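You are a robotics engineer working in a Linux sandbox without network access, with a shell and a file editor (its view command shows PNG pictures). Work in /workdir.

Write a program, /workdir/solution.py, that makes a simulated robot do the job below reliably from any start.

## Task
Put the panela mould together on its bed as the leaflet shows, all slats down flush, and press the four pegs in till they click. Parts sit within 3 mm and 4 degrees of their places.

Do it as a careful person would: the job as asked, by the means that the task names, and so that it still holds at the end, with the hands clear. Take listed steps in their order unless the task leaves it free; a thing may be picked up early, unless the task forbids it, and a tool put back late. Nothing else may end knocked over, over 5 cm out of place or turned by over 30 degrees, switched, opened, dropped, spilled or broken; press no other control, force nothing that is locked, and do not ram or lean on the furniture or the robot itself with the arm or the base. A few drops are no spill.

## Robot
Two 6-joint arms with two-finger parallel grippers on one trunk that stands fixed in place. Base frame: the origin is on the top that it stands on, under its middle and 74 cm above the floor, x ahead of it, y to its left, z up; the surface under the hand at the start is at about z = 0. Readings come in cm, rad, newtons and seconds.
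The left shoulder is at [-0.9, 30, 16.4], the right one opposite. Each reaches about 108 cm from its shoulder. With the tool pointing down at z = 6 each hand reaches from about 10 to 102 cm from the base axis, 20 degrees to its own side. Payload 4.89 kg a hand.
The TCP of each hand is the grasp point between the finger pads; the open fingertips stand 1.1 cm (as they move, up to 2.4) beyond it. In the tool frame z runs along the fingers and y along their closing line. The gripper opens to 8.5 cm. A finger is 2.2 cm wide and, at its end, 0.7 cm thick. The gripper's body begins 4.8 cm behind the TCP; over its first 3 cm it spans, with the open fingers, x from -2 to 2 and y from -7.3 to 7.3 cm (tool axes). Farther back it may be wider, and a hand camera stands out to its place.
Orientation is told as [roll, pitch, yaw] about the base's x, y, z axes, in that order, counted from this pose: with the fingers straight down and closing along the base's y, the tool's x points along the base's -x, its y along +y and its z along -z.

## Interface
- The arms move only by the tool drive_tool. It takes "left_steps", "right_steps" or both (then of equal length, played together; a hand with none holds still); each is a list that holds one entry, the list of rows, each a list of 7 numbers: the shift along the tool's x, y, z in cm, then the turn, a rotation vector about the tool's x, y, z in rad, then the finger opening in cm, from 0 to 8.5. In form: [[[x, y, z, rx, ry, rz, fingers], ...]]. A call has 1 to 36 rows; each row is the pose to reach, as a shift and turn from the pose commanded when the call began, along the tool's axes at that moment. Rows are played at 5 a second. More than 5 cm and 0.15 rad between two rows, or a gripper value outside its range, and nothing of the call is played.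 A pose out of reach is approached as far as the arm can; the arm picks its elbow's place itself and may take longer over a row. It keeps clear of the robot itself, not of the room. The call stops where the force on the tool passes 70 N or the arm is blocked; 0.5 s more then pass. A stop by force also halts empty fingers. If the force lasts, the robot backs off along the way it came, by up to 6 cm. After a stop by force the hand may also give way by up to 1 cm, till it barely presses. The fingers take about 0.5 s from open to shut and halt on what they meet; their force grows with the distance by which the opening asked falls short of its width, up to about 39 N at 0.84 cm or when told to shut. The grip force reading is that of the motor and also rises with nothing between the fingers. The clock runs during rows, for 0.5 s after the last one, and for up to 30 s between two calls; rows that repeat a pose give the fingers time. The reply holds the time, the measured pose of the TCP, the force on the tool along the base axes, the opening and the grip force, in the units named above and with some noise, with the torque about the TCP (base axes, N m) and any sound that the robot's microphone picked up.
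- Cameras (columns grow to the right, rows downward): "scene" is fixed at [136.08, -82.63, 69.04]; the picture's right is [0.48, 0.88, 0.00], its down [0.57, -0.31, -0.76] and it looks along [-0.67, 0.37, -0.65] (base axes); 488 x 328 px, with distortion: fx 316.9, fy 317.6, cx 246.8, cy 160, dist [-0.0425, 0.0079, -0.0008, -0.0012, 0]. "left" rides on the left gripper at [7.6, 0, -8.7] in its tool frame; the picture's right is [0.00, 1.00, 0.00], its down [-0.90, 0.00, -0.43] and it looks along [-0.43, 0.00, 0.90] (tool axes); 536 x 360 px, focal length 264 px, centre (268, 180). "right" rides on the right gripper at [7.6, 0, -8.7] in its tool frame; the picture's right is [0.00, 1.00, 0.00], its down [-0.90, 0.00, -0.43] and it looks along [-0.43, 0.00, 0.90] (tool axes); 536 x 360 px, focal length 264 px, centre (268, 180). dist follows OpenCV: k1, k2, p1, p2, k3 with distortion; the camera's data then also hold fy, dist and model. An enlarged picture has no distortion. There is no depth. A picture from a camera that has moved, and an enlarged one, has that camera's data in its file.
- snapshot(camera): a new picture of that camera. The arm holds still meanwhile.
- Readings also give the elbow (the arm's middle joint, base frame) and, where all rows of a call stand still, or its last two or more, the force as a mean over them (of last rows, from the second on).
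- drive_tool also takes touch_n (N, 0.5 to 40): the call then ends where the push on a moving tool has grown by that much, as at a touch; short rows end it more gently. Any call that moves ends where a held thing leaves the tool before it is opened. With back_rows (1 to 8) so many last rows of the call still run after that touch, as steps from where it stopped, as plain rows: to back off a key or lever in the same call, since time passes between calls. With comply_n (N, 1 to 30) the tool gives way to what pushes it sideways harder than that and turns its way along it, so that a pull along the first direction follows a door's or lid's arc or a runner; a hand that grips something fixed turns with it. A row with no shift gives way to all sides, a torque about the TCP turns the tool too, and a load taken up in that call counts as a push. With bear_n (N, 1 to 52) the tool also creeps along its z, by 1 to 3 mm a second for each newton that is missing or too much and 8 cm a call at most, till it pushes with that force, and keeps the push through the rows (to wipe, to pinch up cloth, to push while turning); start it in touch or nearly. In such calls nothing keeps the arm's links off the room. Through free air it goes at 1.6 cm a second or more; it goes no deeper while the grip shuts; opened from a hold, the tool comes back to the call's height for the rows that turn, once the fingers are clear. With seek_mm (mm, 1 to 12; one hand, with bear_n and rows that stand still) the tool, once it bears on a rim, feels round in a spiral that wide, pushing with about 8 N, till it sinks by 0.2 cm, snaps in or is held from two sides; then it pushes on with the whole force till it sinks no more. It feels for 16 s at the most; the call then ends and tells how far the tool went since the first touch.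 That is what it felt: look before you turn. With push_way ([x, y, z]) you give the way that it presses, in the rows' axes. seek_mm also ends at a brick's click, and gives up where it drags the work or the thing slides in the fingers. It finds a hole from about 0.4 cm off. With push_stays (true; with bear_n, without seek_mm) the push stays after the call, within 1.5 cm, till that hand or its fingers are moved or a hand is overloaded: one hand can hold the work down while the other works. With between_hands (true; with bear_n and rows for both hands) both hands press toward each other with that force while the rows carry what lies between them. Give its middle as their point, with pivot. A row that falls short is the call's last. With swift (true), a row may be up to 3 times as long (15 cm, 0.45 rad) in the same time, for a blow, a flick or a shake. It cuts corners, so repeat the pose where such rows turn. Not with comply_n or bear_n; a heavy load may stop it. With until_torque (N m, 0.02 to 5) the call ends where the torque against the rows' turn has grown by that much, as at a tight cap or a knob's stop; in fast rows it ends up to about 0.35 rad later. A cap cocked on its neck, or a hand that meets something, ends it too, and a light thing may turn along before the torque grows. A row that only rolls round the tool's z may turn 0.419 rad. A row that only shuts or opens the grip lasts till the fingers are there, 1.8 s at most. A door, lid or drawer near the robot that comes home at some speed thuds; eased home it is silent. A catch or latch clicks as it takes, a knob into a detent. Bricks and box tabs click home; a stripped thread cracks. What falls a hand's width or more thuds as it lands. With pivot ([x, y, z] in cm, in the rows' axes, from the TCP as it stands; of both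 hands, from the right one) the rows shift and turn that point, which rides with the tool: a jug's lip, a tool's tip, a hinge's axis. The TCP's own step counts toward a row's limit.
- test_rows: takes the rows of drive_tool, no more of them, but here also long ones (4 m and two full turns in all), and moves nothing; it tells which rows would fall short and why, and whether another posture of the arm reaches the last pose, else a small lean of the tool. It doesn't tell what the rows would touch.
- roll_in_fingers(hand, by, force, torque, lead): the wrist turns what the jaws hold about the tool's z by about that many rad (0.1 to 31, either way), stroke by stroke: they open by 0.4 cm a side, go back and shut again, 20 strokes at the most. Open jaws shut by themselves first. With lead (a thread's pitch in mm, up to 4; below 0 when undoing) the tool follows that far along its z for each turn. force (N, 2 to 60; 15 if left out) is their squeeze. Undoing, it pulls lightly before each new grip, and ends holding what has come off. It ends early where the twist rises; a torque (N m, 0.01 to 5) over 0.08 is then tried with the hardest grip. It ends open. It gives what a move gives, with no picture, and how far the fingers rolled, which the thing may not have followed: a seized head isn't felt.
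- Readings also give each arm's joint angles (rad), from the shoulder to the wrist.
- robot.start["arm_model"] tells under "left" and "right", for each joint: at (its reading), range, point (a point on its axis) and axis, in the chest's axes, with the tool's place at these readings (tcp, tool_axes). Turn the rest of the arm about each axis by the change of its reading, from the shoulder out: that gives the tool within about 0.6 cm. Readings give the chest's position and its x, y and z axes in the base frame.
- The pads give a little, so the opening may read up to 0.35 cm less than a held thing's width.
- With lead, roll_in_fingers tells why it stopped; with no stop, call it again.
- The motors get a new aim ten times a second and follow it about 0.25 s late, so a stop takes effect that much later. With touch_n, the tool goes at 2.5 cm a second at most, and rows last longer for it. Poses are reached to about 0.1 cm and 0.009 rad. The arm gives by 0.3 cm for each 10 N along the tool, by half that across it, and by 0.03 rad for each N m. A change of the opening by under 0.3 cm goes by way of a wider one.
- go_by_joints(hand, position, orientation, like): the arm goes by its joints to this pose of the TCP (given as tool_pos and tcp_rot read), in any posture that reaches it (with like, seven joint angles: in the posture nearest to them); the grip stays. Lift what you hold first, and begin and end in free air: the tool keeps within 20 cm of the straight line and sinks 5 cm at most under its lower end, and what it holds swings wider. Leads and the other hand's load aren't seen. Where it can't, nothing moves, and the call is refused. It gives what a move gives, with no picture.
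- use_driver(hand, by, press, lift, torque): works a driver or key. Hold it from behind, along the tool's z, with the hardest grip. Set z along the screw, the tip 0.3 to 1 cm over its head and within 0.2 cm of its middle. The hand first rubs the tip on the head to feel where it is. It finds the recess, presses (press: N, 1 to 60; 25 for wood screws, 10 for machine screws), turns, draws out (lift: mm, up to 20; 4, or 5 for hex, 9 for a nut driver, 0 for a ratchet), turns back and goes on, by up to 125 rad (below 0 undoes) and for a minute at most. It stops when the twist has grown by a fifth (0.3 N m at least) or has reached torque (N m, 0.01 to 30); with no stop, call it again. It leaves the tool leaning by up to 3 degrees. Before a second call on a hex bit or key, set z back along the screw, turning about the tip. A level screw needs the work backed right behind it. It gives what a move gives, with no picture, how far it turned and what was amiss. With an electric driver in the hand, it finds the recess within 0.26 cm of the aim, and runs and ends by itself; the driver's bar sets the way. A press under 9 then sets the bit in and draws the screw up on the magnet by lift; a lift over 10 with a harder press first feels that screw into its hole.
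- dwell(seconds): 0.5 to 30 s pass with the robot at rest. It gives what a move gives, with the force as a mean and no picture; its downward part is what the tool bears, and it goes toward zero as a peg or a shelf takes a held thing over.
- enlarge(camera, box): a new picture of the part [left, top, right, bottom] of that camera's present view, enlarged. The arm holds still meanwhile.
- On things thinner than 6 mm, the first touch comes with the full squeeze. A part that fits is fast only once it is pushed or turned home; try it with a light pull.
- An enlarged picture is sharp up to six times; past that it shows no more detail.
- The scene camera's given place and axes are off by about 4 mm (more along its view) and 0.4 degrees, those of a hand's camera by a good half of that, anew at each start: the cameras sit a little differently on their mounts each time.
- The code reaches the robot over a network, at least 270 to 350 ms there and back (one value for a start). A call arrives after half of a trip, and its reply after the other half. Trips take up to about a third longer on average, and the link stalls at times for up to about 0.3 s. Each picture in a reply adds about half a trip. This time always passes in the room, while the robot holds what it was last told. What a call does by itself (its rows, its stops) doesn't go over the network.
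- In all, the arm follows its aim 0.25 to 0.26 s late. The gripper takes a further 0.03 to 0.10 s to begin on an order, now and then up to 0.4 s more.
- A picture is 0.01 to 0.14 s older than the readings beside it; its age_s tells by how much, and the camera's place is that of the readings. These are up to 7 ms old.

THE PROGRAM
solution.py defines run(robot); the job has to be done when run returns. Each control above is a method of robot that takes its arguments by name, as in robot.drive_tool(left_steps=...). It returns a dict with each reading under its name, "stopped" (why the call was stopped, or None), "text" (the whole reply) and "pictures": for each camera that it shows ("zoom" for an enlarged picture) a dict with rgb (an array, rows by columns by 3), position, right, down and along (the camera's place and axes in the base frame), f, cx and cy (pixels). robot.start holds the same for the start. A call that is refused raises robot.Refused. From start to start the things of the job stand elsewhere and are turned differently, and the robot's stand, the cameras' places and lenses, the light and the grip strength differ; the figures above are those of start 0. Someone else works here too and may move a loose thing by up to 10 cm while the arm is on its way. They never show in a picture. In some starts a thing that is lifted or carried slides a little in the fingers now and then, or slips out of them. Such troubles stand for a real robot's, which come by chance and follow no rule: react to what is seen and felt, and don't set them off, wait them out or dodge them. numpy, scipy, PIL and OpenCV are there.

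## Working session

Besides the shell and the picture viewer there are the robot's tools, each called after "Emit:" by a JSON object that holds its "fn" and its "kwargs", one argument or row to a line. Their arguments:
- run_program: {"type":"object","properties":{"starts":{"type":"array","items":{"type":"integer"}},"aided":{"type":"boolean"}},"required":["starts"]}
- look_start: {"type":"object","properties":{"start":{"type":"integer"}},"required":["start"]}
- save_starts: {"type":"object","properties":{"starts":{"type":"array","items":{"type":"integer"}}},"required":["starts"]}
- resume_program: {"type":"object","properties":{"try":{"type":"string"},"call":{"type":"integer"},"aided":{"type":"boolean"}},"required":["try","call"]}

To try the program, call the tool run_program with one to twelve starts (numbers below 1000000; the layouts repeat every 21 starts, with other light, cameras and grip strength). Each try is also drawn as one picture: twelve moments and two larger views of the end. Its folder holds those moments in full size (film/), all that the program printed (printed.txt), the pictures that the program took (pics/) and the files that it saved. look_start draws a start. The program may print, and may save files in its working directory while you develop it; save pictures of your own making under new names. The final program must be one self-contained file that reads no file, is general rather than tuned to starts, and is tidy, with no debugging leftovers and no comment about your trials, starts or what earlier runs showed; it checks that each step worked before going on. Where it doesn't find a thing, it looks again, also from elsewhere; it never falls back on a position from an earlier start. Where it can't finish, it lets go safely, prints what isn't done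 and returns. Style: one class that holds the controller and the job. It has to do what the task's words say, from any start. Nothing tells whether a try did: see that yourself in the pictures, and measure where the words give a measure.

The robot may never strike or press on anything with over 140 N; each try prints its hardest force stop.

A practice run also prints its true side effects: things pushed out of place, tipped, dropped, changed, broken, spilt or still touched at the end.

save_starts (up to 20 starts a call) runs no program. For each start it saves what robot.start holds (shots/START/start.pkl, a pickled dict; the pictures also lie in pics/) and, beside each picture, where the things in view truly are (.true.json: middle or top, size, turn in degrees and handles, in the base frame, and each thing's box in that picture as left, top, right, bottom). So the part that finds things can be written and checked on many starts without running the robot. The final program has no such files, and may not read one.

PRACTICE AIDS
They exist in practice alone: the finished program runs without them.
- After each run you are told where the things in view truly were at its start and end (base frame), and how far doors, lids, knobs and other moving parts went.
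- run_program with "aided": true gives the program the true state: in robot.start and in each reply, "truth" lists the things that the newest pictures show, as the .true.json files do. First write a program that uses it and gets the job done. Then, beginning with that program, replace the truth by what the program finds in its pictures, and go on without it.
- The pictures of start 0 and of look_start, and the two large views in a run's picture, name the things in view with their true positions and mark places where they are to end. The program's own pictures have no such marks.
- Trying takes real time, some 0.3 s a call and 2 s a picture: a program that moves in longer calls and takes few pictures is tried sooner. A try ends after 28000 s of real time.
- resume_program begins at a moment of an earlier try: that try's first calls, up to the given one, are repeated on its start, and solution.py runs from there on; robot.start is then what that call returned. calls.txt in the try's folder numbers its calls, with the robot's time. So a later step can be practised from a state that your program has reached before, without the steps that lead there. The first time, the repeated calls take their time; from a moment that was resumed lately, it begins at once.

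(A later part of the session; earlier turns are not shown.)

```bash
cd /workdir && cat src/a_geo.py src/b_shapes.py src/c_see.py
```

```text
"""Assemble the panela mould: long slats, cross slats, end beams, then the four pegs.

Lengths are in cm and angles in rad. A pose is a 4 x 4 matrix in the base frame. A slat's own
x runs along it and its z points up as it sits in the mould; a peg's origin is the middle of its
head and its z points from the tip to the head.
"""
from contextlib import suppress
from functools import cache, partial
from itertools import product
from types import SimpleNamespace as Record

import cv2
import numpy as np
from scipy.sparse.csgraph import dijkstra
from scipy.spatial.transform import Rotation

# ---------------------------------------------------------------- poses

DEG = np.pi / 180
X, Y, Z = np.eye(3)
DOWN = np.diag([-1.0, 1.0, -1.0])  # the tool's axes at roll = pitch = yaw = 0
CORNERS = np.array(list(product((-1.0, 1.0), repeat=3)))


def dot(a, b):
    return np.einsum("...i,...i->...", a, b)


def norm(v):
    return np.sqrt(dot(v, v))


def unit(v):
    return v / np.maximum(norm(v), 1e-9)[..., None]


def turn(vector):
    """Rotation matrix of a rotation vector."""
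    return cv2.Rodrigues(np.asarray(vector, float))[0]


def turn_of(matrix):
    return Rotation.from_matrix(matrix[:3, :3]).as_rotvec()


def turn_onto(a, b):
    """The least rotation that takes the direction a to b."""
    axis = np.cross(a, b)
    return turn(unit(axis) * np.arctan2(norm(axis), a @ b))


def pose(place=(0, 0, 0), axes=None):
    matrix = np.eye(4)
    matrix[:3, 3] = place
    if axes is not None:
        matrix[:3, :3] = axes
    return matrix


def stacked(places, axes):
    """Many poses at once."""
    matrices = np.tile(np.eye(4), (len(places), 1, 1))
    matrices[:, :3, 3], matrices[:, :3, :3] = places, axes
    return matrices


def inverse(matrix):
    return pose(-matrix[:3, :3].T @ matrix[:3, 3], matrix[:3, :3].T)


def carry(matrix, points):
    return np.asarray(points) @ matrix[:3, :3].T + matrix[:3, 3]


def shifted(matrix, by):
    return pose(by) @ matrix


def heading(vector):
    return np.arctan2(vector[1], vector[0])


def wrap(angle):
    return (angle + np.pi) % (2 * np.pi) - np.pi


def spaced(low, high, step):
    """Evenly spaced numbers from low to high, at most step apart."""
    return np.linspace(low, high, int(np.ceil((high - low) / step - 1e-9)) + 1)


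# ---------------------------------------------------------------- solids
# A solid is a set of boxes: (their poses, their half sizes).

NOTHING = np.empty((0, 4, 4)), np.empty((0, 3))


def box(xs, ys, zs, frame=np.eye(4)):
    low, high = np.sort([xs, ys, zs], axis=1).T
    return (frame @ pose((low + high) / 2))[None], ((high - low) / 2)[None]


def joined(solids):
    return tuple(np.concatenate(column) for column in zip(NOTHING, *solids))


def moved(matrix, solid):
    return matrix @ solid[0], solid[1]


def within(solid, points):
    """The points in each box's own frame: boxes x points x 3."""
    return (points[None] - solid[0][:, None, :3, 3]) @ solid[0][:, :3, :3]


def box_distances(solid, points):
    """Signed distances: boxes x points."""
    x, y, z = np.moveaxis(np.abs(within(solid, points)) - solid[1][:, None], 2, 0)
    outside = np.sqrt(np.maximum(x, 0) ** 2 + np.maximum(y, 0) ** 2 + np.maximum(z, 0) ** 2)
    return outside + np.minimum(np.maximum(np.maximum(x, y), z), 0)


def distance(solid, points):
    return box_distances(solid, points).min(axis=0, initial=99.0)


def hidden(solid, points, eye, shrink):
    """Which points the solid hides from the eye."""
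    if not len(solid[1]) or not len(points):
        return np.zeros(len(points), bool)
    start = within(solid, points)
    way = within(solid, eye[None]) - start + 1e-9
    half = np.maximum(solid[1][:, None] - shrink, 0.01)
    a, b = (-half - start) / way, (half - start) / way
    enter, leave = np.minimum(a, b).max(axis=2), np.maximum(a, b).min(axis=2)
    return ((enter < leave) & (leave > 0) & (enter < 1)).any(axis=0)


def skin(solid, step):
    """Points on the faces of the boxes."""
    points = []
    for frame, half in zip(*solid):
        grid = np.array(list(product(*[spaced(-h, h, step) for h in half])))
        points.append(carry(frame, grid[(np.abs(grid) > half - 1e-6).any(axis=1)]))
    return np.concatenate(points)


# ---------------------------------------------------------------- the things of the job
# An outline is an array of edge samples: place, direction and the normals of the two faces.

SLAT_HEIGHT = 3.6
PLAY = 0.15  # a notch is this much wider than what it takes
BEVEL = 0.2
BED_TOP = 3.1
LONG_AT = (-6.2, 0.0, 6.2)  # across the bed
CROSS_AT = (-3.5, 3.5)  # along the bed
BEAM_AT = (-11.0, 11.0)
HOLE_AT = (-9.1, 9.1)  # along a beam
HOLE_RADIUS = 0.55
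HEAD_RADIUS, HEAD_HALF, SHAFT_RADIUS, PEG_TIP = 1.0, 1.0, 0.48, 6.0
BOARD_TOP = 1.0
RACK_AT, RACK_HALF, RACK_TOP = 8.6, 1.75, 4.6
RACK_HOLES = (-10.5, -3.5, 3.5, 10.5)


def edge(a, b, first, second, step):
    count = max(1, round(norm(b - a) / step))
    share = (np.arange(count)[:, None] + 0.5) / count
    rest = np.broadcast_to([unit(b - a), first, second], (count, 3, 3))
    return np.concatenate([(a + share * (b - a))[:, None], rest], axis=1)


def prism(profile, ys, frame=np.eye(4), step=0.4):
    """Outline of an anticlockwise (x, z) profile drawn out along y."""
    corners = np.array([(x, 0.0, z) for x, z in profile])
    onward = np.roll(corners, -1, axis=0)
    normals = unit(np.cross(Y, onward - corners))
    edges = []
    for i, (a, b) in enumerate(zip(corners, onward)):
        edges.append(edge(a + ys[0] * Y, a + ys[1] * Y, normals[i - 1], normals[i], step))
        if norm(b - a) > 2 * BEVEL:
            edges += [edge(a + y * Y, b + y * Y, normals[i], side, step) for y, side in zip(ys, (-Y, Y))]
    outline = np.concatenate(edges) @ frame[:3, :3].T
    outline[:, 0] += frame[:3, 3]
    return outline


def block(xs, ys, zs, frame=np.eye(4), step=0.4):
    return prism([(xs[0], zs[0]), (xs[1], zs[0]), (xs[1], zs[1]), (xs[0], zs[1])], ys, frame, step)


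def ring(centre, radius, normal=Z, count=12):
    angles = np.arange(count) * 2 * np.pi / count
    out = np.stack([np.cos(angles), np.sin(angles), 0 * angles], axis=1)
    face = np.broadcast_to(normal, out.shape)
    return np.stack([centre + radius * out, np.cross(Z, out), face, face], axis=1)


def shape(outline, solid, patches, corners, half, middle=(0, 0, 0.5)):
    """patches: for each colour, points that have it, with their normals. corners: where edges
    along x begin. The samples are shuffled, so that the first few are spread over the whole thing."""
    shuffle = np.random.default_rng(0).permutation
    return Record(outline=shuffle(outline), solid=solid, patches={key: shuffle(some) for key, some in patches.items()},
                  corners=np.array(corners), half=half, middle=np.array(middle), skin=skin(solid, 0.7))


def slat_shape(colour, length, thickness, notches, notches_up, holes=()):
    x, y, z = length / 2, thickness / 2, SLAT_HEIGHT / 2
    frame = np.eye(4) if notches_up else pose(axes=turn(np.pi * X))
    profile, stops = [(-x, -z), (x, -z), (x, z)], [x]
    for middle, takes in sorted(notches, reverse=True):
        a, b = middle + (takes + PLAY) / 2, middle - (takes + PLAY) / 2
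        profile += [(a + BEVEL, z), (a, z - BEVEL), (a, 0), (b, 0), (b, z - BEVEL), (b - BEVEL, z)]
        stops += [a, b]
    teeth = list(zip(stops[::2], stops[1::2] + [-x]))
    outline = [prism(profile + [(-x, z)], (-y, y), frame)]
    outline += [ring((at, 0, side * z), HOLE_RADIUS, side * Z) for at in holes for side in (-1, 1)]
    solid = joined([box((-x, x), (-y, y), (-z, 0), frame)] + [box(t, (-y, y), (0, z), frame) for t in teeth])
    patches = []
    for at in spaced(0.7 - x, x - 0.7, 1.2):
        for side in (1, -1) if any(b + 0.4 < at < a - 0.4 for a, b in teeth) else (-1,):
            patches += [[(at, way * y, side * z / 2), way * Y] for way in (-1, 1)]
            if all(abs(at - hole) > 0.9 for hole in holes):
                patches.append([(at, 0, side * z), side * Z])
    half, patches = np.array([x, y, z]), np.array(patches) @ frame[:3, :3].T
    corners = [(-x, side, -z) for side in (-y, y)] + [(b - BEVEL * (b == -x) + BEVEL, side, z)
                                                      for _, b in teeth for side in (-y, y)]
    return shape(np.concatenate(outline), solid, {colour: patches}, carry(frame, corners), half, frame[:3, 2] * -0.5)


def flat_patches(xs, ys, z, frame=np.eye(4)):
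    return np.array([[carry(frame, (x, y, z)), frame[:3, 2]] for x in xs for y in ys])


def bed_shape():
    x, y, top = 15.48, 11.2, 4.35
    outline = [block((-x, x), (-y, y), (0, BED_TOP), step=0.7)]
    solid = [box((-x, x), (-y, y), (0, BED_TOP))]
    outline += [ring((a, b, BED_TOP), HOLE_RADIUS, count=20) for a in BEAM_AT for b in HOLE_AT]
    for end in (0, np.pi):
        frame = pose(axes=turn(end * Z))
        bar = [(14.08, BED_TOP), (x, BED_TOP), (x, top), (14.4, top), (14.08, top - 0.3)]
        outline.append(prism(bar, (-8.5, 8.5), frame, 0.6))
        solid.append(box((14.08, x), (-8.5, 8.5), (BED_TOP, top), frame))
        frame = frame @ pose(axes=turn(-np.pi / 2 * Z))
        for a, b in ((-8.5, -6.875), (-5.525, -0.675), (0.675, 5.525), (6.875, 8.5)):
            tooth = [(a, BED_TOP), (b, BED_TOP), (b, top - 0.3), (b - 0.3, top), (a + 0.3, top), (a, top - 0.3)]
            outline.append(prism(tooth, (12.47, 14.08), frame, 0.5))
            solid.append(box((a, b), (12.47, 14.08), (BED_TOP, top), frame))
    patches = flat_patches((-14, -7, 0, 7, 14), (-10, 10), BED_TOP)
    corners = list(product([-x], (-y, y), [BED_TOP]))
    return shape(np.concatenate(outline), joined(solid), {"grey": patches}, corners, np.array([x, y, top]))


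def board_shape(rack):
    """A board that slats are laid out on; one of the two carries the rack for the pegs."""
    x, y = 15.0, 13.0
    outline, solid = [block((-x, x), (-y, y), (0, BOARD_TOP), step=0.8)], [box((-x, x), (-y, y), (0, BOARD_TOP))]
    around = [flat_patches((-16.5, 16.5), (-9, -3, 3, 9), 0), flat_patches((-9, -3, 3, 9), (-14.5, 14.5), 0)]
    patches = {"grey": flat_patches((-14, -7, 0, 7, 14), (-12, -4, 4, 12), BOARD_TOP), "pale": np.concatenate(around)}
    corners = list(product([-x], (-y, y), [BOARD_TOP]))
    if rack:
        sizes = (-13, 13), (RACK_AT - RACK_HALF, RACK_AT + RACK_HALF), (BOARD_TOP, RACK_TOP)
        outline += [block(*sizes, step=0.6)] + [ring((at, RACK_AT, RACK_TOP), HOLE_RADIUS) for at in RACK_HOLES]
        solid.append(box(*sizes))
        patches = {"pale": flat_patches((-12, -7, 0, 7, 12), (RACK_AT - 1, RACK_AT + 1), RACK_TOP)}
        corners = list(product([-13], sizes[1], [RACK_TOP]))
    return shape(np.concatenate(outline), joined(solid), patches, corners, np.array([x, y, RACK_TOP]))


def leaflet_shape():
    """A sheet that leans back from its lower edge, on a foot."""
    x, length, depth = 21.0, 30.0, 19.3
    sheet = pose((0, 0, 0.1), turn(62 * DEG * X))
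    outline = block((-x, x), (0, length), (-0.2, 0), sheet, 1.0)
    steps = [box((-x, x), (0.53 * h, depth), (0, h)) for h in (4.0, 10.0, 16.0)]
    solid = joined([box((-x, x), (0, length), (-0.3, 0), sheet), box((-x, x), (0, depth), (0, 0.3))] + steps)
    patches = flat_patches((-20, -10, 0, 10, 20), (1, 13.5, 25.5), 0, sheet)
    corners = carry(sheet, list(product([-x], (0, length), [0])))
    return shape(outline, solid, {"white": patches}, corners, np.array([x, depth, length]))


def peg_shape():
    """A turned part, of whose edges only those on its silhouette show."""
    profile = np.array([(0, 0, -PEG_TIP), (0.25, 0, -PEG_TIP), (SHAFT_RADIUS, 0, 0.8 - PEG_TIP),
                        (SHAFT_RADIUS, 0, -HEAD_HALF), (HEAD_RADIUS, 0, -HEAD_HALF),
                        (HEAD_RADIUS, 0, HEAD_HALF - BEVEL), (HEAD_RADIUS - BEVEL, 0, HEAD_HALF), (0, 0, HEAD_HALF)])
    normals = unit(np.cross(Y, np.diff(profile, axis=0)))
    half_facet = turn(7.5 * DEG * Z)
    facet = [edge(profile[i], profile[i + 1], half_facet @ normals[i], half_facet.T @ normals[i], 0.2)
             for i in (1, 2, 4)]
    facet += [np.array([[profile[i], Y, normals[i - 1], normals[i]]]) for i in (1, 4, 5, 6)]
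    outline = np.concatenate([np.concatenate(facet) @ turn(angle * Z) for angle in np.arange(0, 360, 15) * DEG])
    sizes = (HEAD_RADIUS, (-HEAD_HALF, HEAD_HALF)), (SHAFT_RADIUS, (-PEG_TIP, -HEAD_HALF))
    solid = joined([box((-0.9 * r, 0.9 * r), (-0.52 * r, 0.52 * r), zs, pose(axes=turn(angle * DEG * Z)))
                    for r, zs in sizes for angle in (0, 60, 120)])
    inside = [*(CORNERS * 0.55), *(spaced(-5.4, -1.5, 0.6)[:, None] * Z)]
    return shape(outline, solid, {"black": np.array([[point, 0 * Z] for point in inside])}, [],
                 np.array([HEAD_RADIUS, HEAD_RADIUS, PEG_TIP]), (0, 0, -2.5))


LONG_NOTCHES = [(at, 1.2) for at in CROSS_AT] + [(at, 2.2) for at in BEAM_AT]
CROSS_NOTCHES = [(at, 1.2) for at in LONG_AT]
SHAPES = {
    "bed": bed_shape(),
    "rack": board_shape(True),
    "board": board_shape(False),
    "leaflet": leaflet_shape(),
    "long slat": slat_shape("pale", 28.0, 1.2, LONG_NOTCHES, True),
    "cross slat": slat_shape("red", 17.0, 1.2, CROSS_NOTCHES, False),
    "end beam": slat_shape("red", 21.0, 2.2, CROSS_NOTCHES, False, HOLE_AT),
    "peg": peg_shape(),
}
PARTS = {"long slat": 3, "cross slat": 2, "end beam": 2, "peg": 4}  # in the leaflet's order
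FIXTURES = ("bed", "rack", "board", "leaflet")


def solid_of(things):
    return joined([moved(thing.pose, SHAPES[thing.kind].solid) for thing in things])


def is_flat(solid):
    """Which of the boxes are the bench's top or a board."""
    return (solid[1][:, :2].min(axis=1) > 12) & (solid[0][:, 2, 3] < BOARD_TOP)


# ---------------------------------------------------------------- the hand

CAMERA = pose((7.6, 0, -8.7), np.array([Y, unit(np.array([-0.9029, 0, -0.4298])),
                                        unit(np.array([-0.4298, 0, 0.9029]))]).T)
WIDEST = 8.5


def fingertip(opening):
    """How far the fingertips stand beyond the TCP."""
    return -3.37 + np.sqrt(5.77 ** 2 - (opening / 2 - 0.6) ** 2)


def link(a, b, half_x, radius):
    """A box along the line between two (y, z) points of the tool frame."""
    a, b = np.array([0, *a]), np.array([0, *b])
    way = unit(b - a)
    frame = pose(a, np.array([X, way, np.cross(X, way)]).T)
    return box((-half_x, half_x), (-radius, norm(b - a) + radius), (-radius, radius), frame)


def fingers(opening):
    y, tip = opening / 2, fingertip(opening)
    knee = (5.6 + 0.11 * opening, -6.2 - 0.28 * opening)
    finger = joined([box((-1.1, 1.1), (y, y + 0.7), (tip - 3.75, tip)),
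                     box((-0.75, 0.75), (y + 0.7, y + 1.35), (tip - 4, tip - 0.6)),
                     link((y + 0.7, tip - 4.45), (y + 2.6, tip - 5.05), 1.4, 0.55),
                     link((y + 2.6, tip - 5.05), knee, 1.5, 0.6),
                     link((y + 0.7, tip - 4.5), (1.3, -7.7), 1.95, 0.6)])
    return joined([finger, moved(pose(axes=turn(np.pi * Z)), finger), box((-1.6, 1.6), (-2.6, 2.6), (-8, -4.8))])
< truncated lines 356-571 >
...mal, pull = normal + np.outer(row, row) * 100 / reach ** 2, pull + row * sunk.max() * 100 / reach ** 2
            place = nudged(place, np.linalg.solve(normal, pull))
    return place


def lengthwise(kind, samples):
    return np.abs(samples[:, 1, 2 if kind == "peg" else 0]) > 0.9


def agreement(kind, place, views, others):
    """How well the views bear out a thing at this pose, from 0 to 1.
    Its long edges, its other edges and its colour all have to be there."""
    patches = SHAPES[kind].patches
    sums, counts = np.zeros((2, 2 + len(patches)))
    for view in views:
        seen = seen_edges(view, kind, place, others)
        if len(seen) > 3:
            weights, along = match_edges(view, place, seen, 0.35 if kind in PARTS else 0.6)[3], lengthwise(kind, seen)
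            values = [weights[along], weights[~along]]
            for colour, some in patches.items():
                points = carry(place, some[turned_to(some, carry(inverse(place), view.pose[:3, 3])[None])[0], 0])
                _, rows, columns = in_sight(view, project(view, points[in_view(view, points, others)]))
                values.append(colour_map(view, colour)[rows, columns])
            sums, counts = sums + [some.sum() for some in values], counts + [len(some) for some in values]
    return np.sqrt(((sums + 0.5) / (counts + 1)).prod())


def remount(camera, views, change):
    camera.mount = nudged(camera.mount, change)
    for view in views:
        view.pose = view.given @ view.camera.mount


def aim_roughly(camera, things, views):
    """Turn a camera on its mount to where the outlines of the things meet the most edges."""
    turns = np.array(list(product(spaced(-0.026, 0.026, 0.001), repeat=2)))
    scores = np.zeros(len(turns))
    for thing, view in product(things, views):
        seen = seen_edges(view, thing.kind, thing.pose, solid_of(t for t in things if t is not thing))[:150]
        points = carry(thing.pose, seen[:, 0])
        bearings = bearings_of(view, points, seen[:, 1] @ thing.pose[:3, :3].T)
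        inside, rows, columns = in_sight(view, project(view, points) + view.f * turns[:, None, ::-1] * (-1, 1))
        scores += (edge_maps(view)[bearings, rows, columns] * inside).sum(axis=1)
    remount(camera, views, np.array([0, 0, 0, *turns[scores.argmax()], 0]))


def calibrate(camera, things, views, spread, reaches):
    """Fit how a camera sits on its mount, along with the poses of things that several views show."""
    count = 6 * len(things)
    prior = np.concatenate([spread] * len(things) + [[0.3, 0.3, 0.6], [0.007] * 3]) ** -2.0
    for reach in np.repeat(reaches, 2):
        normal, pull = np.diag(prior), np.zeros(count + 6)
        pull[count:] = -prior[count:] * change_between(np.eye(4), camera.mount)
        for (i, thing), view in product(enumerate(things), views):
            seen = seen_edges(view, thing.kind, thing.pose, solid_of(t for t in things if t is not thing))
            if len(seen) > 3:
                points, gain, offset, weight, span = match_edges(view, thing.pose, seen, reach)
                rows = np.zeros((len(seen), count + 6))
                rows[:, 6 * i:6 * i + 6] = np.hstack([gain, np.cross(points - thing.pose[:3, 3], gain)])
                rows[:, count:count + 3] = -gain @ view.given[:3, :3]
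                rows[:, count + 3:] = -np.cross(points - view.pose[:3, 3], gain) @ view.given[:3, :3]
                normal += rows.T @ (rows * weight[:, None]) / span ** 2
                pull += rows.T @ (offset * weight) / span ** 2
        change = np.linalg.solve(normal, pull)
        for i, thing in enumerate(things):
            thing.pose = nudged(thing.pose, change[6 * i:6 * i + 6])
        remount(camera, views, change[count:])


def shown(kind, place, view, others):
    """The share of a thing that is in a view."""
    return in_view(view, carry(place, SHAPES[kind].outline[:150, 0]), others).mean()


def best_fit(kind, starts, views, others, spread=None):
    """The best of the fits from several poses; the first is slightly preferred."""
    places = [fit(kind, start, views, others, spread=spread) for start in starts]
    scores = np.array([agreement(kind, place, views, others) for place in places])
    best = np.argmax(scores + 0.02 * (np.arange(len(scores)) == 0))
    return places[best], scores[best]


def fit_in_fingers(kind, tool, grip, views, others):
    """The pose of a held part, which may have slid and turned between the pads, and its agreement."""
    pads = tool @ pose((0, 0, 1.2))
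    expected, far = tool @ inverse(grip), 1.5 if kind == "peg" else 6
    slides = np.array(list(product(spaced(-far, far, 0.3), spaced(-1.5, 1.5, 0.3), spaced(-0.5, 0.5, 0.035))))
    poses = pads @ stacked(slides[:, :1] * X + slides[:, 1:2] * Z, Rotation.from_rotvec(slides[:, 2:] * Y).as_matrix())
    poses = poses @ inverse(pads) @ expected
    scores = rough_agreement(kind, poses, views, NOTHING, 12, 30) / (1 + norm(slides / (4, 2, 0.6)) ** 2)
    starts = [expected]
    for _ in range(4):
        starts.append(poses[scores.argmax()])
        scores[norm((slides - slides[scores.argmax()]) / (0.7, 0.7, 0.08)) < 1] = 0
    axes, lever = pads[:3, :3], expected[:3, 3] - pads[:3, 3]
    effect = np.block([[axes, np.cross(axes.T, lever).T], [np.zeros((3, 3)), axes]])
    across = 0.03 if kind == "peg" else 0.008
    return best_fit(kind, starts, views, others, effect * np.array([0.6, 0.06, 0.5, across, 0.1, across]) ** 2 @ effect.T)


# ---------------------------------------------------------------- finding things

FAINT, PLAIN, SURE = 0.28, 0.4, 0.5  # the agreement with which a thing counts as likely, seen and beyond doubt


def on_bench(points):
    return (np.abs(norm(points[:, :2] - SHOULDER[:2]) - 68) < 47) & (points[:, 0] > 12)


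def straight_edges(view, colour):
    """The ends of the straight edges that have this colour on one side, each once from either end."""
    grey = np.sqrt(view.rgb.mean(axis=2) * 255).astype(np.uint8)
    found = cv2.createLineSegmentDetector().detect(grey)[0]
    ends = np.zeros((0, 2, 2)) if found is None else found.reshape(-1, 2, 2).astype(float)
    seen, rows, columns = in_sight(view, ends.mean(axis=1))
    beside = cv2.dilate(colour_map(view, colour), np.ones((7, 7)))[rows, columns] > 0.5
    ends = ends[seen & beside & (norm(ends[:, 0] - ends[:, 1]) > 15)]
    return np.concatenate([ends, ends[:, ::-1]])


def guess_by_edges(kind, view, anyhow):
    """Poses that put a corner of the thing at the end of a straight edge. With anyhow, a slat
    may also lean or lie on top of others."""
    form = SHAPES[kind]
    ends = straight_edges(view, next(iter(form.patches)))
    if kind in FIXTURES:
        rests = [(np.eye(3), 0.0)]
    else:
        supports = (0, 1, 2.2, 3.2, 4.4, 5.5, 6.7) if anyhow else (0, BOARD_TOP)
        rolls = [turn(angle * DEG * X) for angle in range(0, 181, 45 if anyhow else 90)]
        slopes = [turn(angle * DEG * Y) for angle in ((-18, -9, 0, 9, 18) if anyhow else (0,))]
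        turns = [slope @ roll for slope, roll in product(slopes, rolls)]
        rests = [(axes, support + form.half @ np.abs(axes[2])) for axes, support in product(turns, supports)]
    for (axes, height), corner, end in product(rests, form.corners, (1, -1)):
        near, far = axes @ (corner * (end, 1, 1)), axes @ (end * form.half[0], *corner[1:])
        if kind in PARTS and height + max(near[2], far[2]) > 12:
            continue
        start = at_height(view, ends[:, 0], height + near[2])
        share = norm(at_height(view, ends[:, 1], height + near[2]) - start) / norm(far - near)
        onward = at_height(view, ends[:, 1], height + near[2] + np.minimum(share, 1) * (far - near)[2]) - start
        yaws = np.arctan2(onward[:, 1], onward[:, 0]) - heading(far - near)
        yield stacked(start, Rotation.from_rotvec(yaws[:, None] * Z).as_matrix())[share < 1.2] @ pose(-near, axes)


def guess_by_blobs(views, others):
    """Poses that put a peg's head where the views show a black spot."""
    blacks, heads = [], []
    for view in views:
        black = cv2.GaussianBlur(colour_map(view, "black") * view.clear, (0, 0), 0.45 * view.per_cm)
        blacks.append(black - 0.7 * cv2.morphologyEx(black, cv2.MORPH_OPEN, np.ones((int(3 * view.per_cm),) * 2)))
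    for view, black in zip(views, blacks):
        pixels = np.argwhere((black >= 0.9 * cv2.dilate(black, np.ones((9, 9))))[::4, ::4] & (black[::4, ::4] > 0.4))
        spots = at_height(view, 4.0 * pixels[:, None, ::-1], spaced(1, 10, 0.5)).reshape(-1, 3)
        heads.append(spots[on_bench(spots)])
    heads = np.concatenate(heads)
    heads = heads[np.unique(np.floor(heads / 0.5) @ (1, 1e3, 1e6), return_index=True)[1]]
    heads = heads[distance(others, heads) > 0.6]
    votes = np.zeros(len(heads))
    for view, black in zip(views, blacks):
        _, rows, columns = in_sight(view, project(view, heads))
        votes += in_view(view, heads, others) * (black[rows, columns] - 0.35)
    heads = heads[np.argsort(-votes)][:np.sum(votes > 0)]
    turns = np.array([turn(bearing * Z) @ turn(slant * Y) for slant in np.arange(0, 121, 10) * DEG
                      for bearing in spaced(0, 2 * np.pi, 0.16 / max(np.sin(slant), 0.01))[1:]])
    for _ in range(300):
        if len(heads):
            fitting = turns[heads[0, 2] - PEG_TIP * turns[:, 2, 2] > -0.4]
            yield stacked(np.tile(heads[0], (len(fitting), 1)), fitting)
            heads = heads[norm(heads - heads[0]) > 0.8]


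def rough_agreement(kind, poses, views, others, patches, edges):
    """Like agreement, for many poses at once, from only so many samples of colour and of each sort of edge."""
    form, along = SHAPES[kind], lengthwise(kind, SHAPES[kind].outline)
    edges *= 8 if kind == "peg" else 1  # few of a peg's samples are on its silhouette at a time
    sets = [(colour, some[:patches]) for colour, some in form.patches.items()]
    sets += [(None, form.outline[which][:edges]) for which in (along, ~along) if edges]
    sums, counts = np.zeros((2, len(sets), len(poses)))
    for view in views:
        near = np.flatnonzero((np.abs(project(view, poses[:, :3, 3]) - view.centre) < 0.75 * view.size).all(axis=1))
        near = near[~hidden(others, poses[near, :3, 3], view.pose[:3, 3], 0.3)]
        axes, places = poses[near, :3, :3], poses[near, :3, 3]
        eyes = np.einsum("ni,nij->nj", view.pose[:3, 3] - places, axes)
        for row, (colour, samples) in enumerate(sets):
            i, j = np.nonzero(turned_to(samples, eyes) if colour else facing(kind, samples, eyes))
            points = places[i] + np.einsum("nij,nj->ni", axes[i], samples[j, 0])
            seen, rows, columns = in_sight(view, project(view, points))
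            if colour:
                values = colour_map(view, colour)[rows, columns]
            else:
                bearings = bearings_of(view, points, np.einsum("nij,nj->ni", axes[i], samples[j, 1]))
                values = edge_maps(view)[bearings, rows, columns]
            sums[row] += np.bincount(near[i], values * seen, len(poses))
            counts[row] += np.bincount(near[i], seen, len(poses))
    return ((sums + 0.2) / (counts + 0.2 * patches + 1)).prod(axis=0)


def overlaps(kind, place, solid, by):
    return distance(solid, carry(place, SHAPES[kind].skin)).min() < -by


def middle_of(kind, poses):
    return poses[..., :3, 3] + poses[..., :3, :3] @ SHAPES[kind].middle


def level_axis(kind, place):
    """A part's long axis as it is seen from above."""
    return place[:3, 2 if kind == "peg" else 0] * (1, 1, 0)


def supported(kind, place, solid):
    """Whether a part has something to rest on at both sides of its middle."""
    points = carry(place, SHAPES[kind].skin)
    points = points[(distance(solid, points) < 0.45) | (points[:, 2] < BOARD_TOP + 0.45)]
    along = (points - middle_of(kind, place)) @ level_axis(kind, place)
    return along.min(initial=9) < 0.8 and along.max(initial=-9) > -0.8


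def best_of(kind, poses, views, others, patches, edges, keep):
    """The poses that agree best, the best first, with no more than some dozens in one spot."""
    scores = [rough_agreement(kind, batch, views, others, patches, edges)
              for batch in np.array_split(poses, len(poses) // 4000 + 1)]
    poses = poses[np.argsort(-np.concatenate(scores))]
    spots = np.floor(middle_of(kind, poses)[:, :2] / 2) @ (1, 1000)
    order = np.argsort(spots, kind="stable")
    rank = np.empty(len(poses), int)
    rank[order] = np.arange(len(poses)) - np.searchsorted(spots[order], spots[order])
    return poses[rank < max(keep // 40, 25)][:keep]


def likely_poses(kind, views, others, anyhow):
    """Guesses at a thing's pose where nothing else is known to be, the best first."""
    guesses = [np.empty((0, 4, 4))]
    if kind == "peg":
        poses = np.concatenate(guesses + list(guess_by_blobs(views, others)))
        guesses.append(best_of(kind, poses, views, NOTHING, 10, 0, 12000))
    else:
        for view in views:
            poses = np.concatenate(list(guess_by_edges(kind, view, anyhow)))
            poses = best_of(kind, poses[on_bench(poses[:, :3, 3])], [view], NOTHING, 14, 0, len(poses) // 3)
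            guesses.append(best_of(kind, poses, [view], NOTHING, 14, 16, len(poses) // 3))
    poses = best_of(kind, np.concatenate(guesses), views, NOTHING, 20, 20, 3000)
    return best_of(kind, poses[distance(others, middle_of(kind, poses)) > -0.2], views, others, 40, 80, 1000)


def find(kind, count, views, known, anyhow=False):
    """Up to count things of a kind that the views show, besides the known ones."""
    poses, found = likely_poses(kind, views, solid_of(known), anyhow), []
    for _ in range(count + 4):
        if not len(poses) or sum(thing.score > SURE for thing in found) >= count:
            break
        others, middles = solid_of(known + found), middle_of(kind, poses)
        near = norm(middles - middles[0]) < (2.5 if kind == "peg" else 5)
        rivals, fits = poses[near], []
        while len(rivals) and len(fits) < 6:
            place = fit(kind, rivals[0], views, others)
            free = distance(others, middle_of(kind, place)[None])[0] > -0.2 and not overlaps(kind, place, others, 0.35)
            score = free * agreement(kind, place, views, others) * (1 if supported(kind, place, others) else 0.65)
            fits.append(Record(kind=kind, pose=place, score=score))
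            rivals = rivals[~alike(kind, rivals, rivals[0]) & ~alike(kind, rivals, place)]
        best = max(fits, key=lambda thing: thing.score)
        if best.score > (PLAIN if kind in PARTS else 0.3):
            found.append(best)
            poses = poses[distance(solid_of([best]), middles) > 1]
        else:
            poses = poses[~near]
    return sorted(found, key=lambda thing: -thing.score)[:count]


def alike(kind, poses, place):
    return (poses[:, :3, 2] @ place[:3, 2] > 0.96) & (norm(middle_of(kind, poses) - middle_of(kind, place)) < 0.8)
```

```bash
cd /workdir && cat src/f_job.py | sed -n 1,330p
```

```text
# ---------------------------------------------------------------- the job

Trouble = RuntimeError  # a step did not go as planned
HANDS = ("left", "right")
OTHER = {"left": "right", "right": "left"}
SEATED = 0.25  # how far from its place a seated part may seem to be
SWEEPS = [(25 * DEG, 0), (80 * DEG, 8), (130 * DEG, -10)]  # slant to the bench's length, shift across it
STEPS = 70  # steps of the assembly, failed ones included, after which the robot gives up
REGRIP = 7.0  # what it costs to take a part by a grip that can't seat it


def slots_on(bed, watcher):
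    """The parts' places, in the leaflet's order and the farthest from the watcher first. Counted up
    from its seat, a part enters at entry, is let go at release and is looked at from hover."""
    level, across, slots = BED_TOP + SLAT_HEIGHT / 2, turn(np.pi / 2 * Z), []
    for kind, places, entry, release, hover in (
            ("long slat", [pose((0, y, level)) for y in LONG_AT], 1.25, 0, 4.8),
            ("cross slat", [pose((x, 0, level), across) for x in CROSS_AT], SLAT_HEIGHT, 0, 4.8),
            ("end beam", [pose((x, 0, level), across) for x in BEAM_AT], SLAT_HEIGHT, 0, 4.8),
            ("peg", [pose((x, y, BED_TOP + SLAT_HEIGHT + HEAD_HALF)) for x, y in product(BEAM_AT, HOLE_AT)], 5.0, 2.5, 6.3)):
        slots += [Record(kind=kind, pose=place, entry=entry, release=release, hover=hover, part=None, done=False)
                  for place in sorted(bed @ places, key=lambda place: -norm(place[:3, 3] - watcher))]
    return slots


def misfit(kind, first, second):
    """How far apart the ends of a part are in two poses."""
    half = SHAPES[kind].half
    ends = [HEAD_HALF * Z, -PEG_TIP * Z] if kind == "peg" else CORNERS * half * (1, 0, 0.5)
    return norm(carry(first, ends) - carry(second, ends)).max()


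def samples_of(kind, place):
    return carry(place, SHAPES[kind].outline[:150, 0])


class MouldJob:
    """Finds the parts, seats them one by one with the right hand and presses the pegs home.
    The left hand watches from the side, and holds a slat while the right one changes its grip."""

    def __init__(self, robot):
        self.robot = robot
        self.readings = dict(robot.start)
        self.cameras = {name: new_camera() for name in ("left", "right", "scene")}
        self.start_views = {}
        self.opening = dict.fromkeys(HANDS, WIDEST)
        self.held = dict.fromkeys(HANDS)
        self.things, self.slots, self.spurned = [], [], []
        self.unknown = box((38, 200), (-200, 200), (0, 27))
        self.lost_at = None

    # ------------------------------------------------------------ readings and what is known

    def call(self, control, **arguments):
        try:
            reply = getattr(self.robot, control)(**arguments)
        except self.robot.Refused as refusal:
            raise Trouble(f"{control} was refused: {refusal}")
        self.readings.update(reply)
        for hand, held in self.held.items():
            if held:
                held.part.pose = self.tool(hand) @ inverse(held.grip)
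        return reply

    def tool(self, hand):
        axes = Rotation.from_euler("xyz", self.readings[hand + "_tcp_rot"]).as_matrix() @ DOWN
        return pose(self.readings[hand + "_tool_pos"], axes)

    def width(self, hand):
        return float(np.clip(self.readings[hand + "_gripper_width"], 0, WIDEST))

    def fixture(self, kind):
        return next((thing for thing in self.things if thing.kind == kind), None)

    def besides(self, *some):
        return [thing for thing in self.things if all(thing is not one for one in some)]

    def in_hand(self, hand):
        return self.held[hand] and self.held[hand].part

    def loose(self, kind):
        placed = [slot.part for slot in self.slots] + [self.in_hand(hand) for hand in HANDS]
        return [thing for thing in self.besides(*placed) if thing.kind == kind]

    def limb(self, hand):
        tool = self.tool(hand)
        return joined([arm_solid(hand, tool), moved(tool, hand_solid(round(self.width(hand), 1)))])

    def world(self, hand, *without):
        """What a hand has to keep clear of: all that stands about, and the floor."""
        standing, floor = worlds(self.besides(self.in_hand(hand), *without))
        return joined([standing, self.unknown, self.limb(OTHER[hand])]), floor

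    def load(self, hand):
        held = self.held[hand]
        if held:
            return joined([hand_solid(held.width), moved(inverse(held.grip), SHAPES[held.part.kind].solid)])
        return hand_solid(self.opening[hand])

    # ------------------------------------------------------------ moving

    def drive(self, hand, path, **options):
        """Play poses of the tool as rows. Tells whether all were played."""
        for some in np.array_split([*path, path[-1]], len(path) // 22 + 1):
            steps = inverse(self.tool(hand)) @ some
            rows = [[*map(float, (*step[:3, 3], *turn_of(step), self.opening[hand]))] for step in steps]
            stopped = self.call("drive_tool", **{hand + "_steps": [rows]}, **options)["stopped"]
            for holder, held in self.held.items():
                if held and (self.width(holder) < 0.4 or holder == hand and "left the tool" in (stopped or "")):
                    self.held[holder], self.lost_at = None, held.part.pose[:3, 3]
                    self.things = self.besides(held.part)
                    raise Trouble(f"the {held.part.kind} slipped out of the {holder} hand")
            if stopped:
                return False
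        return True

    def slide(self, hand, goal, step=2.0, **options):
        return self.drive(hand, path_through(hand, [self.tool(hand), goal], step), **options)

    def go(self, hand, goal):
        world = joined([*self.world(hand), UNSEEN if hand == "left" else NOTHING])
        for flare in (0.22, 0.08, 0.02):
            path = route(hand, self.tool(hand), goal, self.load(hand), world, flare)
            if path is not None:
                break
        else:
            raise Trouble(f"there is no clear way for the {hand} hand")
        if not self.drive(hand, path) or norm((self.tool(hand) - goal)[:3, 3]) > 1:
            raise Trouble(f"the {hand} hand did not get where it was going")

    def set_fingers(self, hand, opening):
        self.opening[hand] = min(opening, WIDEST)
        self.drive(hand, [self.tool(hand)])

    def let_go(self, hand, by=HOVER):
        held, self.held[hand] = self.held[hand], None
        self.set_fingers(hand, max(held.width, self.width(hand)) + 1.0)
        self.slide(hand, drawn_back(self.tool(hand), by))

    def grasp(self, hand, part, way):
        """Slide the open fingers onto a part and shut them; where that fails, draw back."""
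        start = self.tool(hand)
        self.slide(hand, drawn_back(way.tool, 2.5), touch_n=6)
        if norm((self.tool(hand) - drawn_back(way.tool, 2.5))[:3, 3]) < 0.6:
            self.slide(hand, way.tool, 1.0, touch_n=6)
        if norm((self.tool(hand) - way.tool)[:3, 3]) < 0.45:
            self.set_fingers(hand, 0)
            if abs(self.width(hand) - way.width + 0.05) < 0.35:
                grip = way.grip @ inverse(way.tool) @ self.tool(hand)
                self.held[hand], self.spurned = Record(part=part, grip=grip, width=way.width), []
                return
            self.set_fingers(hand, way.opening)
        self.slide(hand, start)
        raise Trouble(f"the {hand} hand did not get hold of the {part.kind}")

    # ------------------------------------------------------------ looking

    def view(self, name, picture):
        view = make_view(picture, self.cameras[name], self.width(name) if name in HANDS else None)
        view.blocked = joined([self.limb(hand) for hand in HANDS if hand != name])
        return view

    def enlarged(self, name, middle, zoom):
        half = self.start_views[name].size / zoom / 2
        middle = np.clip(middle, half, self.start_views[name].size - half)
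        frame = np.rint([*(middle - half), *(middle + half)]).astype(int).tolist()
        return self.view(name, self.call("enlarge", camera=name, box=frame)["pictures"]["zoom"])

    def close_up(self, name, points, margin):
        """A view from a camera as it stands, enlarged to the points and a margin round them."""
        plain = self.start_views[name]
        lens = Record(f=plain.f, centre=plain.centre,
                      pose=(self.tool(name) @ CAMERA if name in HANDS else plain.given) @ self.cameras[name].mount)
        pixels = np.clip(project(lens, points), 0, plain.size)
        per_cm = plain.f / norm(points.mean(axis=0) - lens.pose[:3, 3])
        zoom = min(*(plain.size / (np.ptp(pixels, axis=0) + 2 * margin * per_cm)), 22 / per_cm, 6)
        return self.enlarged(name, (pixels.min(axis=0) + pixels.max(axis=0)) / 2, max(zoom, 1.05))

    def glance(self, kind, place):
        """Views of a thing from all the cameras that see some of it."""
        views = [self.close_up(name, samples_of(kind, place), 3) for name in self.cameras]
        return [view for view in views if shown(kind, place, view, NOTHING) > 0.15]

    def look_round(self, points, count, aways, margin):
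        """Take the right hand's camera to several sides of the points."""
        self.set_fingers("right", WIDEST)
        views = []
        for tool in viewpoints(points.mean(axis=0), points, count, aways, self.tool("right"), self.load("right"),
                               joined(self.world("right", *self.things_at(points)))):
            with suppress(Trouble):
                self.go("right", tool)
                views.append(self.close_up("right", points, margin))
        return views

    def things_at(self, points):
        return [thing for thing in self.things
                if thing.kind in PARTS and np.median(distance(solid_of([thing]), points)) < 0.2]

    def sweep(self, side, aside):
        """Pictures all along the bench, seen from one side (an angle to its length) and then from the other."""
        self.set_fingers("right", WIDEST)
        views = []
        for i, along in enumerate(spaced(24, 120, 12)):
            if not self.fixture("leaflet"):
                self.find_fixture("leaflet", views + list(self.start_views.values()))
            for away, dip, share in product((44, 36), (72, 60, 50), (1, 0.5)):
                with suppress(Trouble):
                    bearing = ALONG_BENCH + (-1) ** i * side * share
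                    self.go("right", looking_at(carry(BENCH, (along, aside, 0)), away, bearing, dip * DEG))
                    views.append(self.enlarged("right", self.start_views["right"].size * (0.5, 0.44), 1.3))
                    break
        return views

    def find_fixture(self, kind, views):
        self.things += find(kind, 1, views, self.things)
        if self.fixture("leaflet") and len(self.unknown[0]):
            self.unknown = box((25, 200), (-200, 200), (0, 10))

    def follow(self, thing, views):
        """Note where the bed, a board or the leaflet has got to, if the views show that it has moved."""
        kind, others = thing.kind, solid_of(self.besides(thing))
        if sum(shown(kind, thing.pose, view, others) > 0.25 for view in views) < 2:
            return
        place, score = best_fit(kind, [thing.pose], views, others)
        if score < FAINT:
            for found in find(kind, 1, views, [one for one in self.besides(thing) if one.kind in FIXTURES]):
                if found.score > PLAIN and norm((found.pose - place)[:3, 3]) < 15:
                    half_turn = np.pi * (kind == "bed" and found.pose[:3, 0] @ place[:3, 0] < 0)
                    place, score = found.pose @ pose(axes=turn(half_turn * Z)), found.score
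        if score > max(agreement(kind, thing.pose, views, others) + 0.1, FAINT):
            riders = self.slots + [slot.part for slot in self.slots if slot.part] if kind == "bed" else []
            for rider in riders:
                rider.pose = place @ inverse(thing.pose) @ rider.pose
            thing.pose = place

    def take_in(self, views, kinds=PARTS, anyhow=False):
        """Bring what is known up to date with these views. Returns the loose parts that they show."""
        if self.slots:
            for thing in filter(None, map(self.fixture, FIXTURES)):
                self.follow(thing, views)
        seen = []
        for kind in kinds:
            doubtful = []
            for thing in self.loose(kind):
                others = solid_of(self.besides(thing))
                if sum(shown(kind, thing.pose, view, others) > 0.6 for view in views) > 1:
                    thing.pose, thing.score = best_fit(kind, [thing.pose], views, others)
                    (doubtful if thing.score < SURE else seen).append(thing)
            self.things = self.besides(*doubtful)
            count = PARTS[kind] - sum(thing.kind == kind for thing in self.things)
            found = find(kind, count, views, self.things, anyhow) if count > 0 else []
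            kept = []
            for thing in sorted(found + doubtful, key=lambda thing: -thing.score):
                if thing.score > FAINT and len(kept) < count and not overlaps(kind, thing.pose, solid_of(kept), 0.25):
                    kept.append(thing)
            self.things += kept
            seen += kept
        for slot, part in product(self.slots, seen):
            if not slot.part and slot.kind == part.kind and norm((part.pose - slot.pose)[:3, 3]) < 2 * SEATED:
                if part.pose[2, 2] > 0.99 and (slot.kind == "peg" or abs(part.pose[:3, 0] @ slot.pose[:3, 0]) > 0.99):
                    slot.part = part
        return [part for part in seen if any(part is one for one in self.loose(part.kind))]

    def survey(self):
        """Find the bed and the parts, and fit the cameras' mounts to them."""
        self.start_views = {name: self.view(name, self.robot.start["pictures"][name]) for name in self.cameras}
        for hand in HANDS:
            self.slide(hand, raised(self.tool(hand), max(36 - self.tool(hand)[2, 3], 0)), 3.5)
        self.slide("left", pose((40, 36, 36), DOWN), 3.5)
        self.start_views["scene"] = self.view("scene", self.call("snapshot", camera="scene")["pictures"]["scene"])
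        views = []
        for side, aside in SWEEPS:
            views += self.sweep(side, aside)
            for kind in ("leaflet", "bed", "rack"):
                if not self.fixture(kind):
                    self.find_fixture(kind, views)
            if self.fixture("bed") and self.fixture("rack"):
                break
        bed, rack = self.fixture("bed"), self.fixture("rack")
        if not bed or not rack:
            raise Trouble("the bed and the rack were not found")
        views += self.look_round(samples_of("bed", bed.pose), 3, (33,), 1)
        calibrate(self.cameras["right"], [bed, rack], views, FLAT, (1.2, 0.7, 0.5, 0.3, 0.2, 0.1, 0.1))
        self.take_in(views, ("end beam", "cross slat"))
        self.things += find("board", 1, views, self.things)
        self.take_in(views, ("long slat", "peg"))
        self.unknown = NOTHING
        self.slots = slots_on(bed.pose, self.watch()[:3, 3])
        self.go("left", self.watch())
        for name in ("left", "scene"):
            some = [self.close_up(name, samples_of(thing.kind, thing.pose), 3)
                    for thing in filter(None, map(self.fixture, FIXTURES[:3]))]
            for view in some:
                view.blocked = joined([view.blocked, solid_of(filter(None, [self.fixture("leaflet")]))])
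            marks = self.besides(self.fixture("leaflet"))
            aim_roughly(self.cameras[name], marks, some)
            calibrate(self.cameras[name], marks, some, FIXED, (0.6, 0.5, 0.4, 0.3, 0.2, 0.1))
        if leaflet := self.fixture("leaflet"):
            views += self.glance("leaflet", leaflet.pose)
            for axis in (X, Y, X):
                starts = [leaflet.pose @ pose(by * axis) for by in (0, -1, 1, -2, 2)]
                leaflet.pose, leaflet.score = best_fit("leaflet", starts, views, solid_of(self.besides(leaflet)))

    def watch(self):
        """Where the left hand watches the bed from."""
        middle = self.fixture("bed").pose[:3, 3] + 6 * Z
        return looking_at(middle, 62, heading(middle - SHOULDER * MIRROR["left"]) - 45 * DEG, 25 * DEG)

    def look_for_lost(self):
        """Look for what has gone, round where it was last."""
        spot, self.lost_at = self.lost_at * (1, 1, 0) + 3 * Z, None
        points = spot + CORNERS * (14, 14, 1)
        views = self.look_round(points, 3, (30, 38), 4) + [self.close_up("scene", points, 4)]
        self.take_in(views, anyhow=True)

    def search(self, kind):
        """Look all over the bench for a part, and then closely round the bed and the boards."""
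        known = sum(thing.kind == kind for thing in self.things)
        rounds = [partial(self.sweep, *sweep) for sweep in SWEEPS[::-1]]
        for thing, end in product(filter(None, map(self.fixture, FIXTURES[:3])), (1, -1)):
            points = carry(thing.pose, CORNERS * (10, 16, 1) + (10 * end, 0, 3))
            rounds.append(partial(self.look_round, points, 4, (28,), 2))
        for look in rounds:
            views = look() + [self.enlarged("scene", self.start_views["scene"].centre, 1.05)]
            for anyhow in (False, True):
                self.take_in(views, [kind], anyhow)
                if sum(thing.kind == kind for thing in self.things) > known:
                    return True
```

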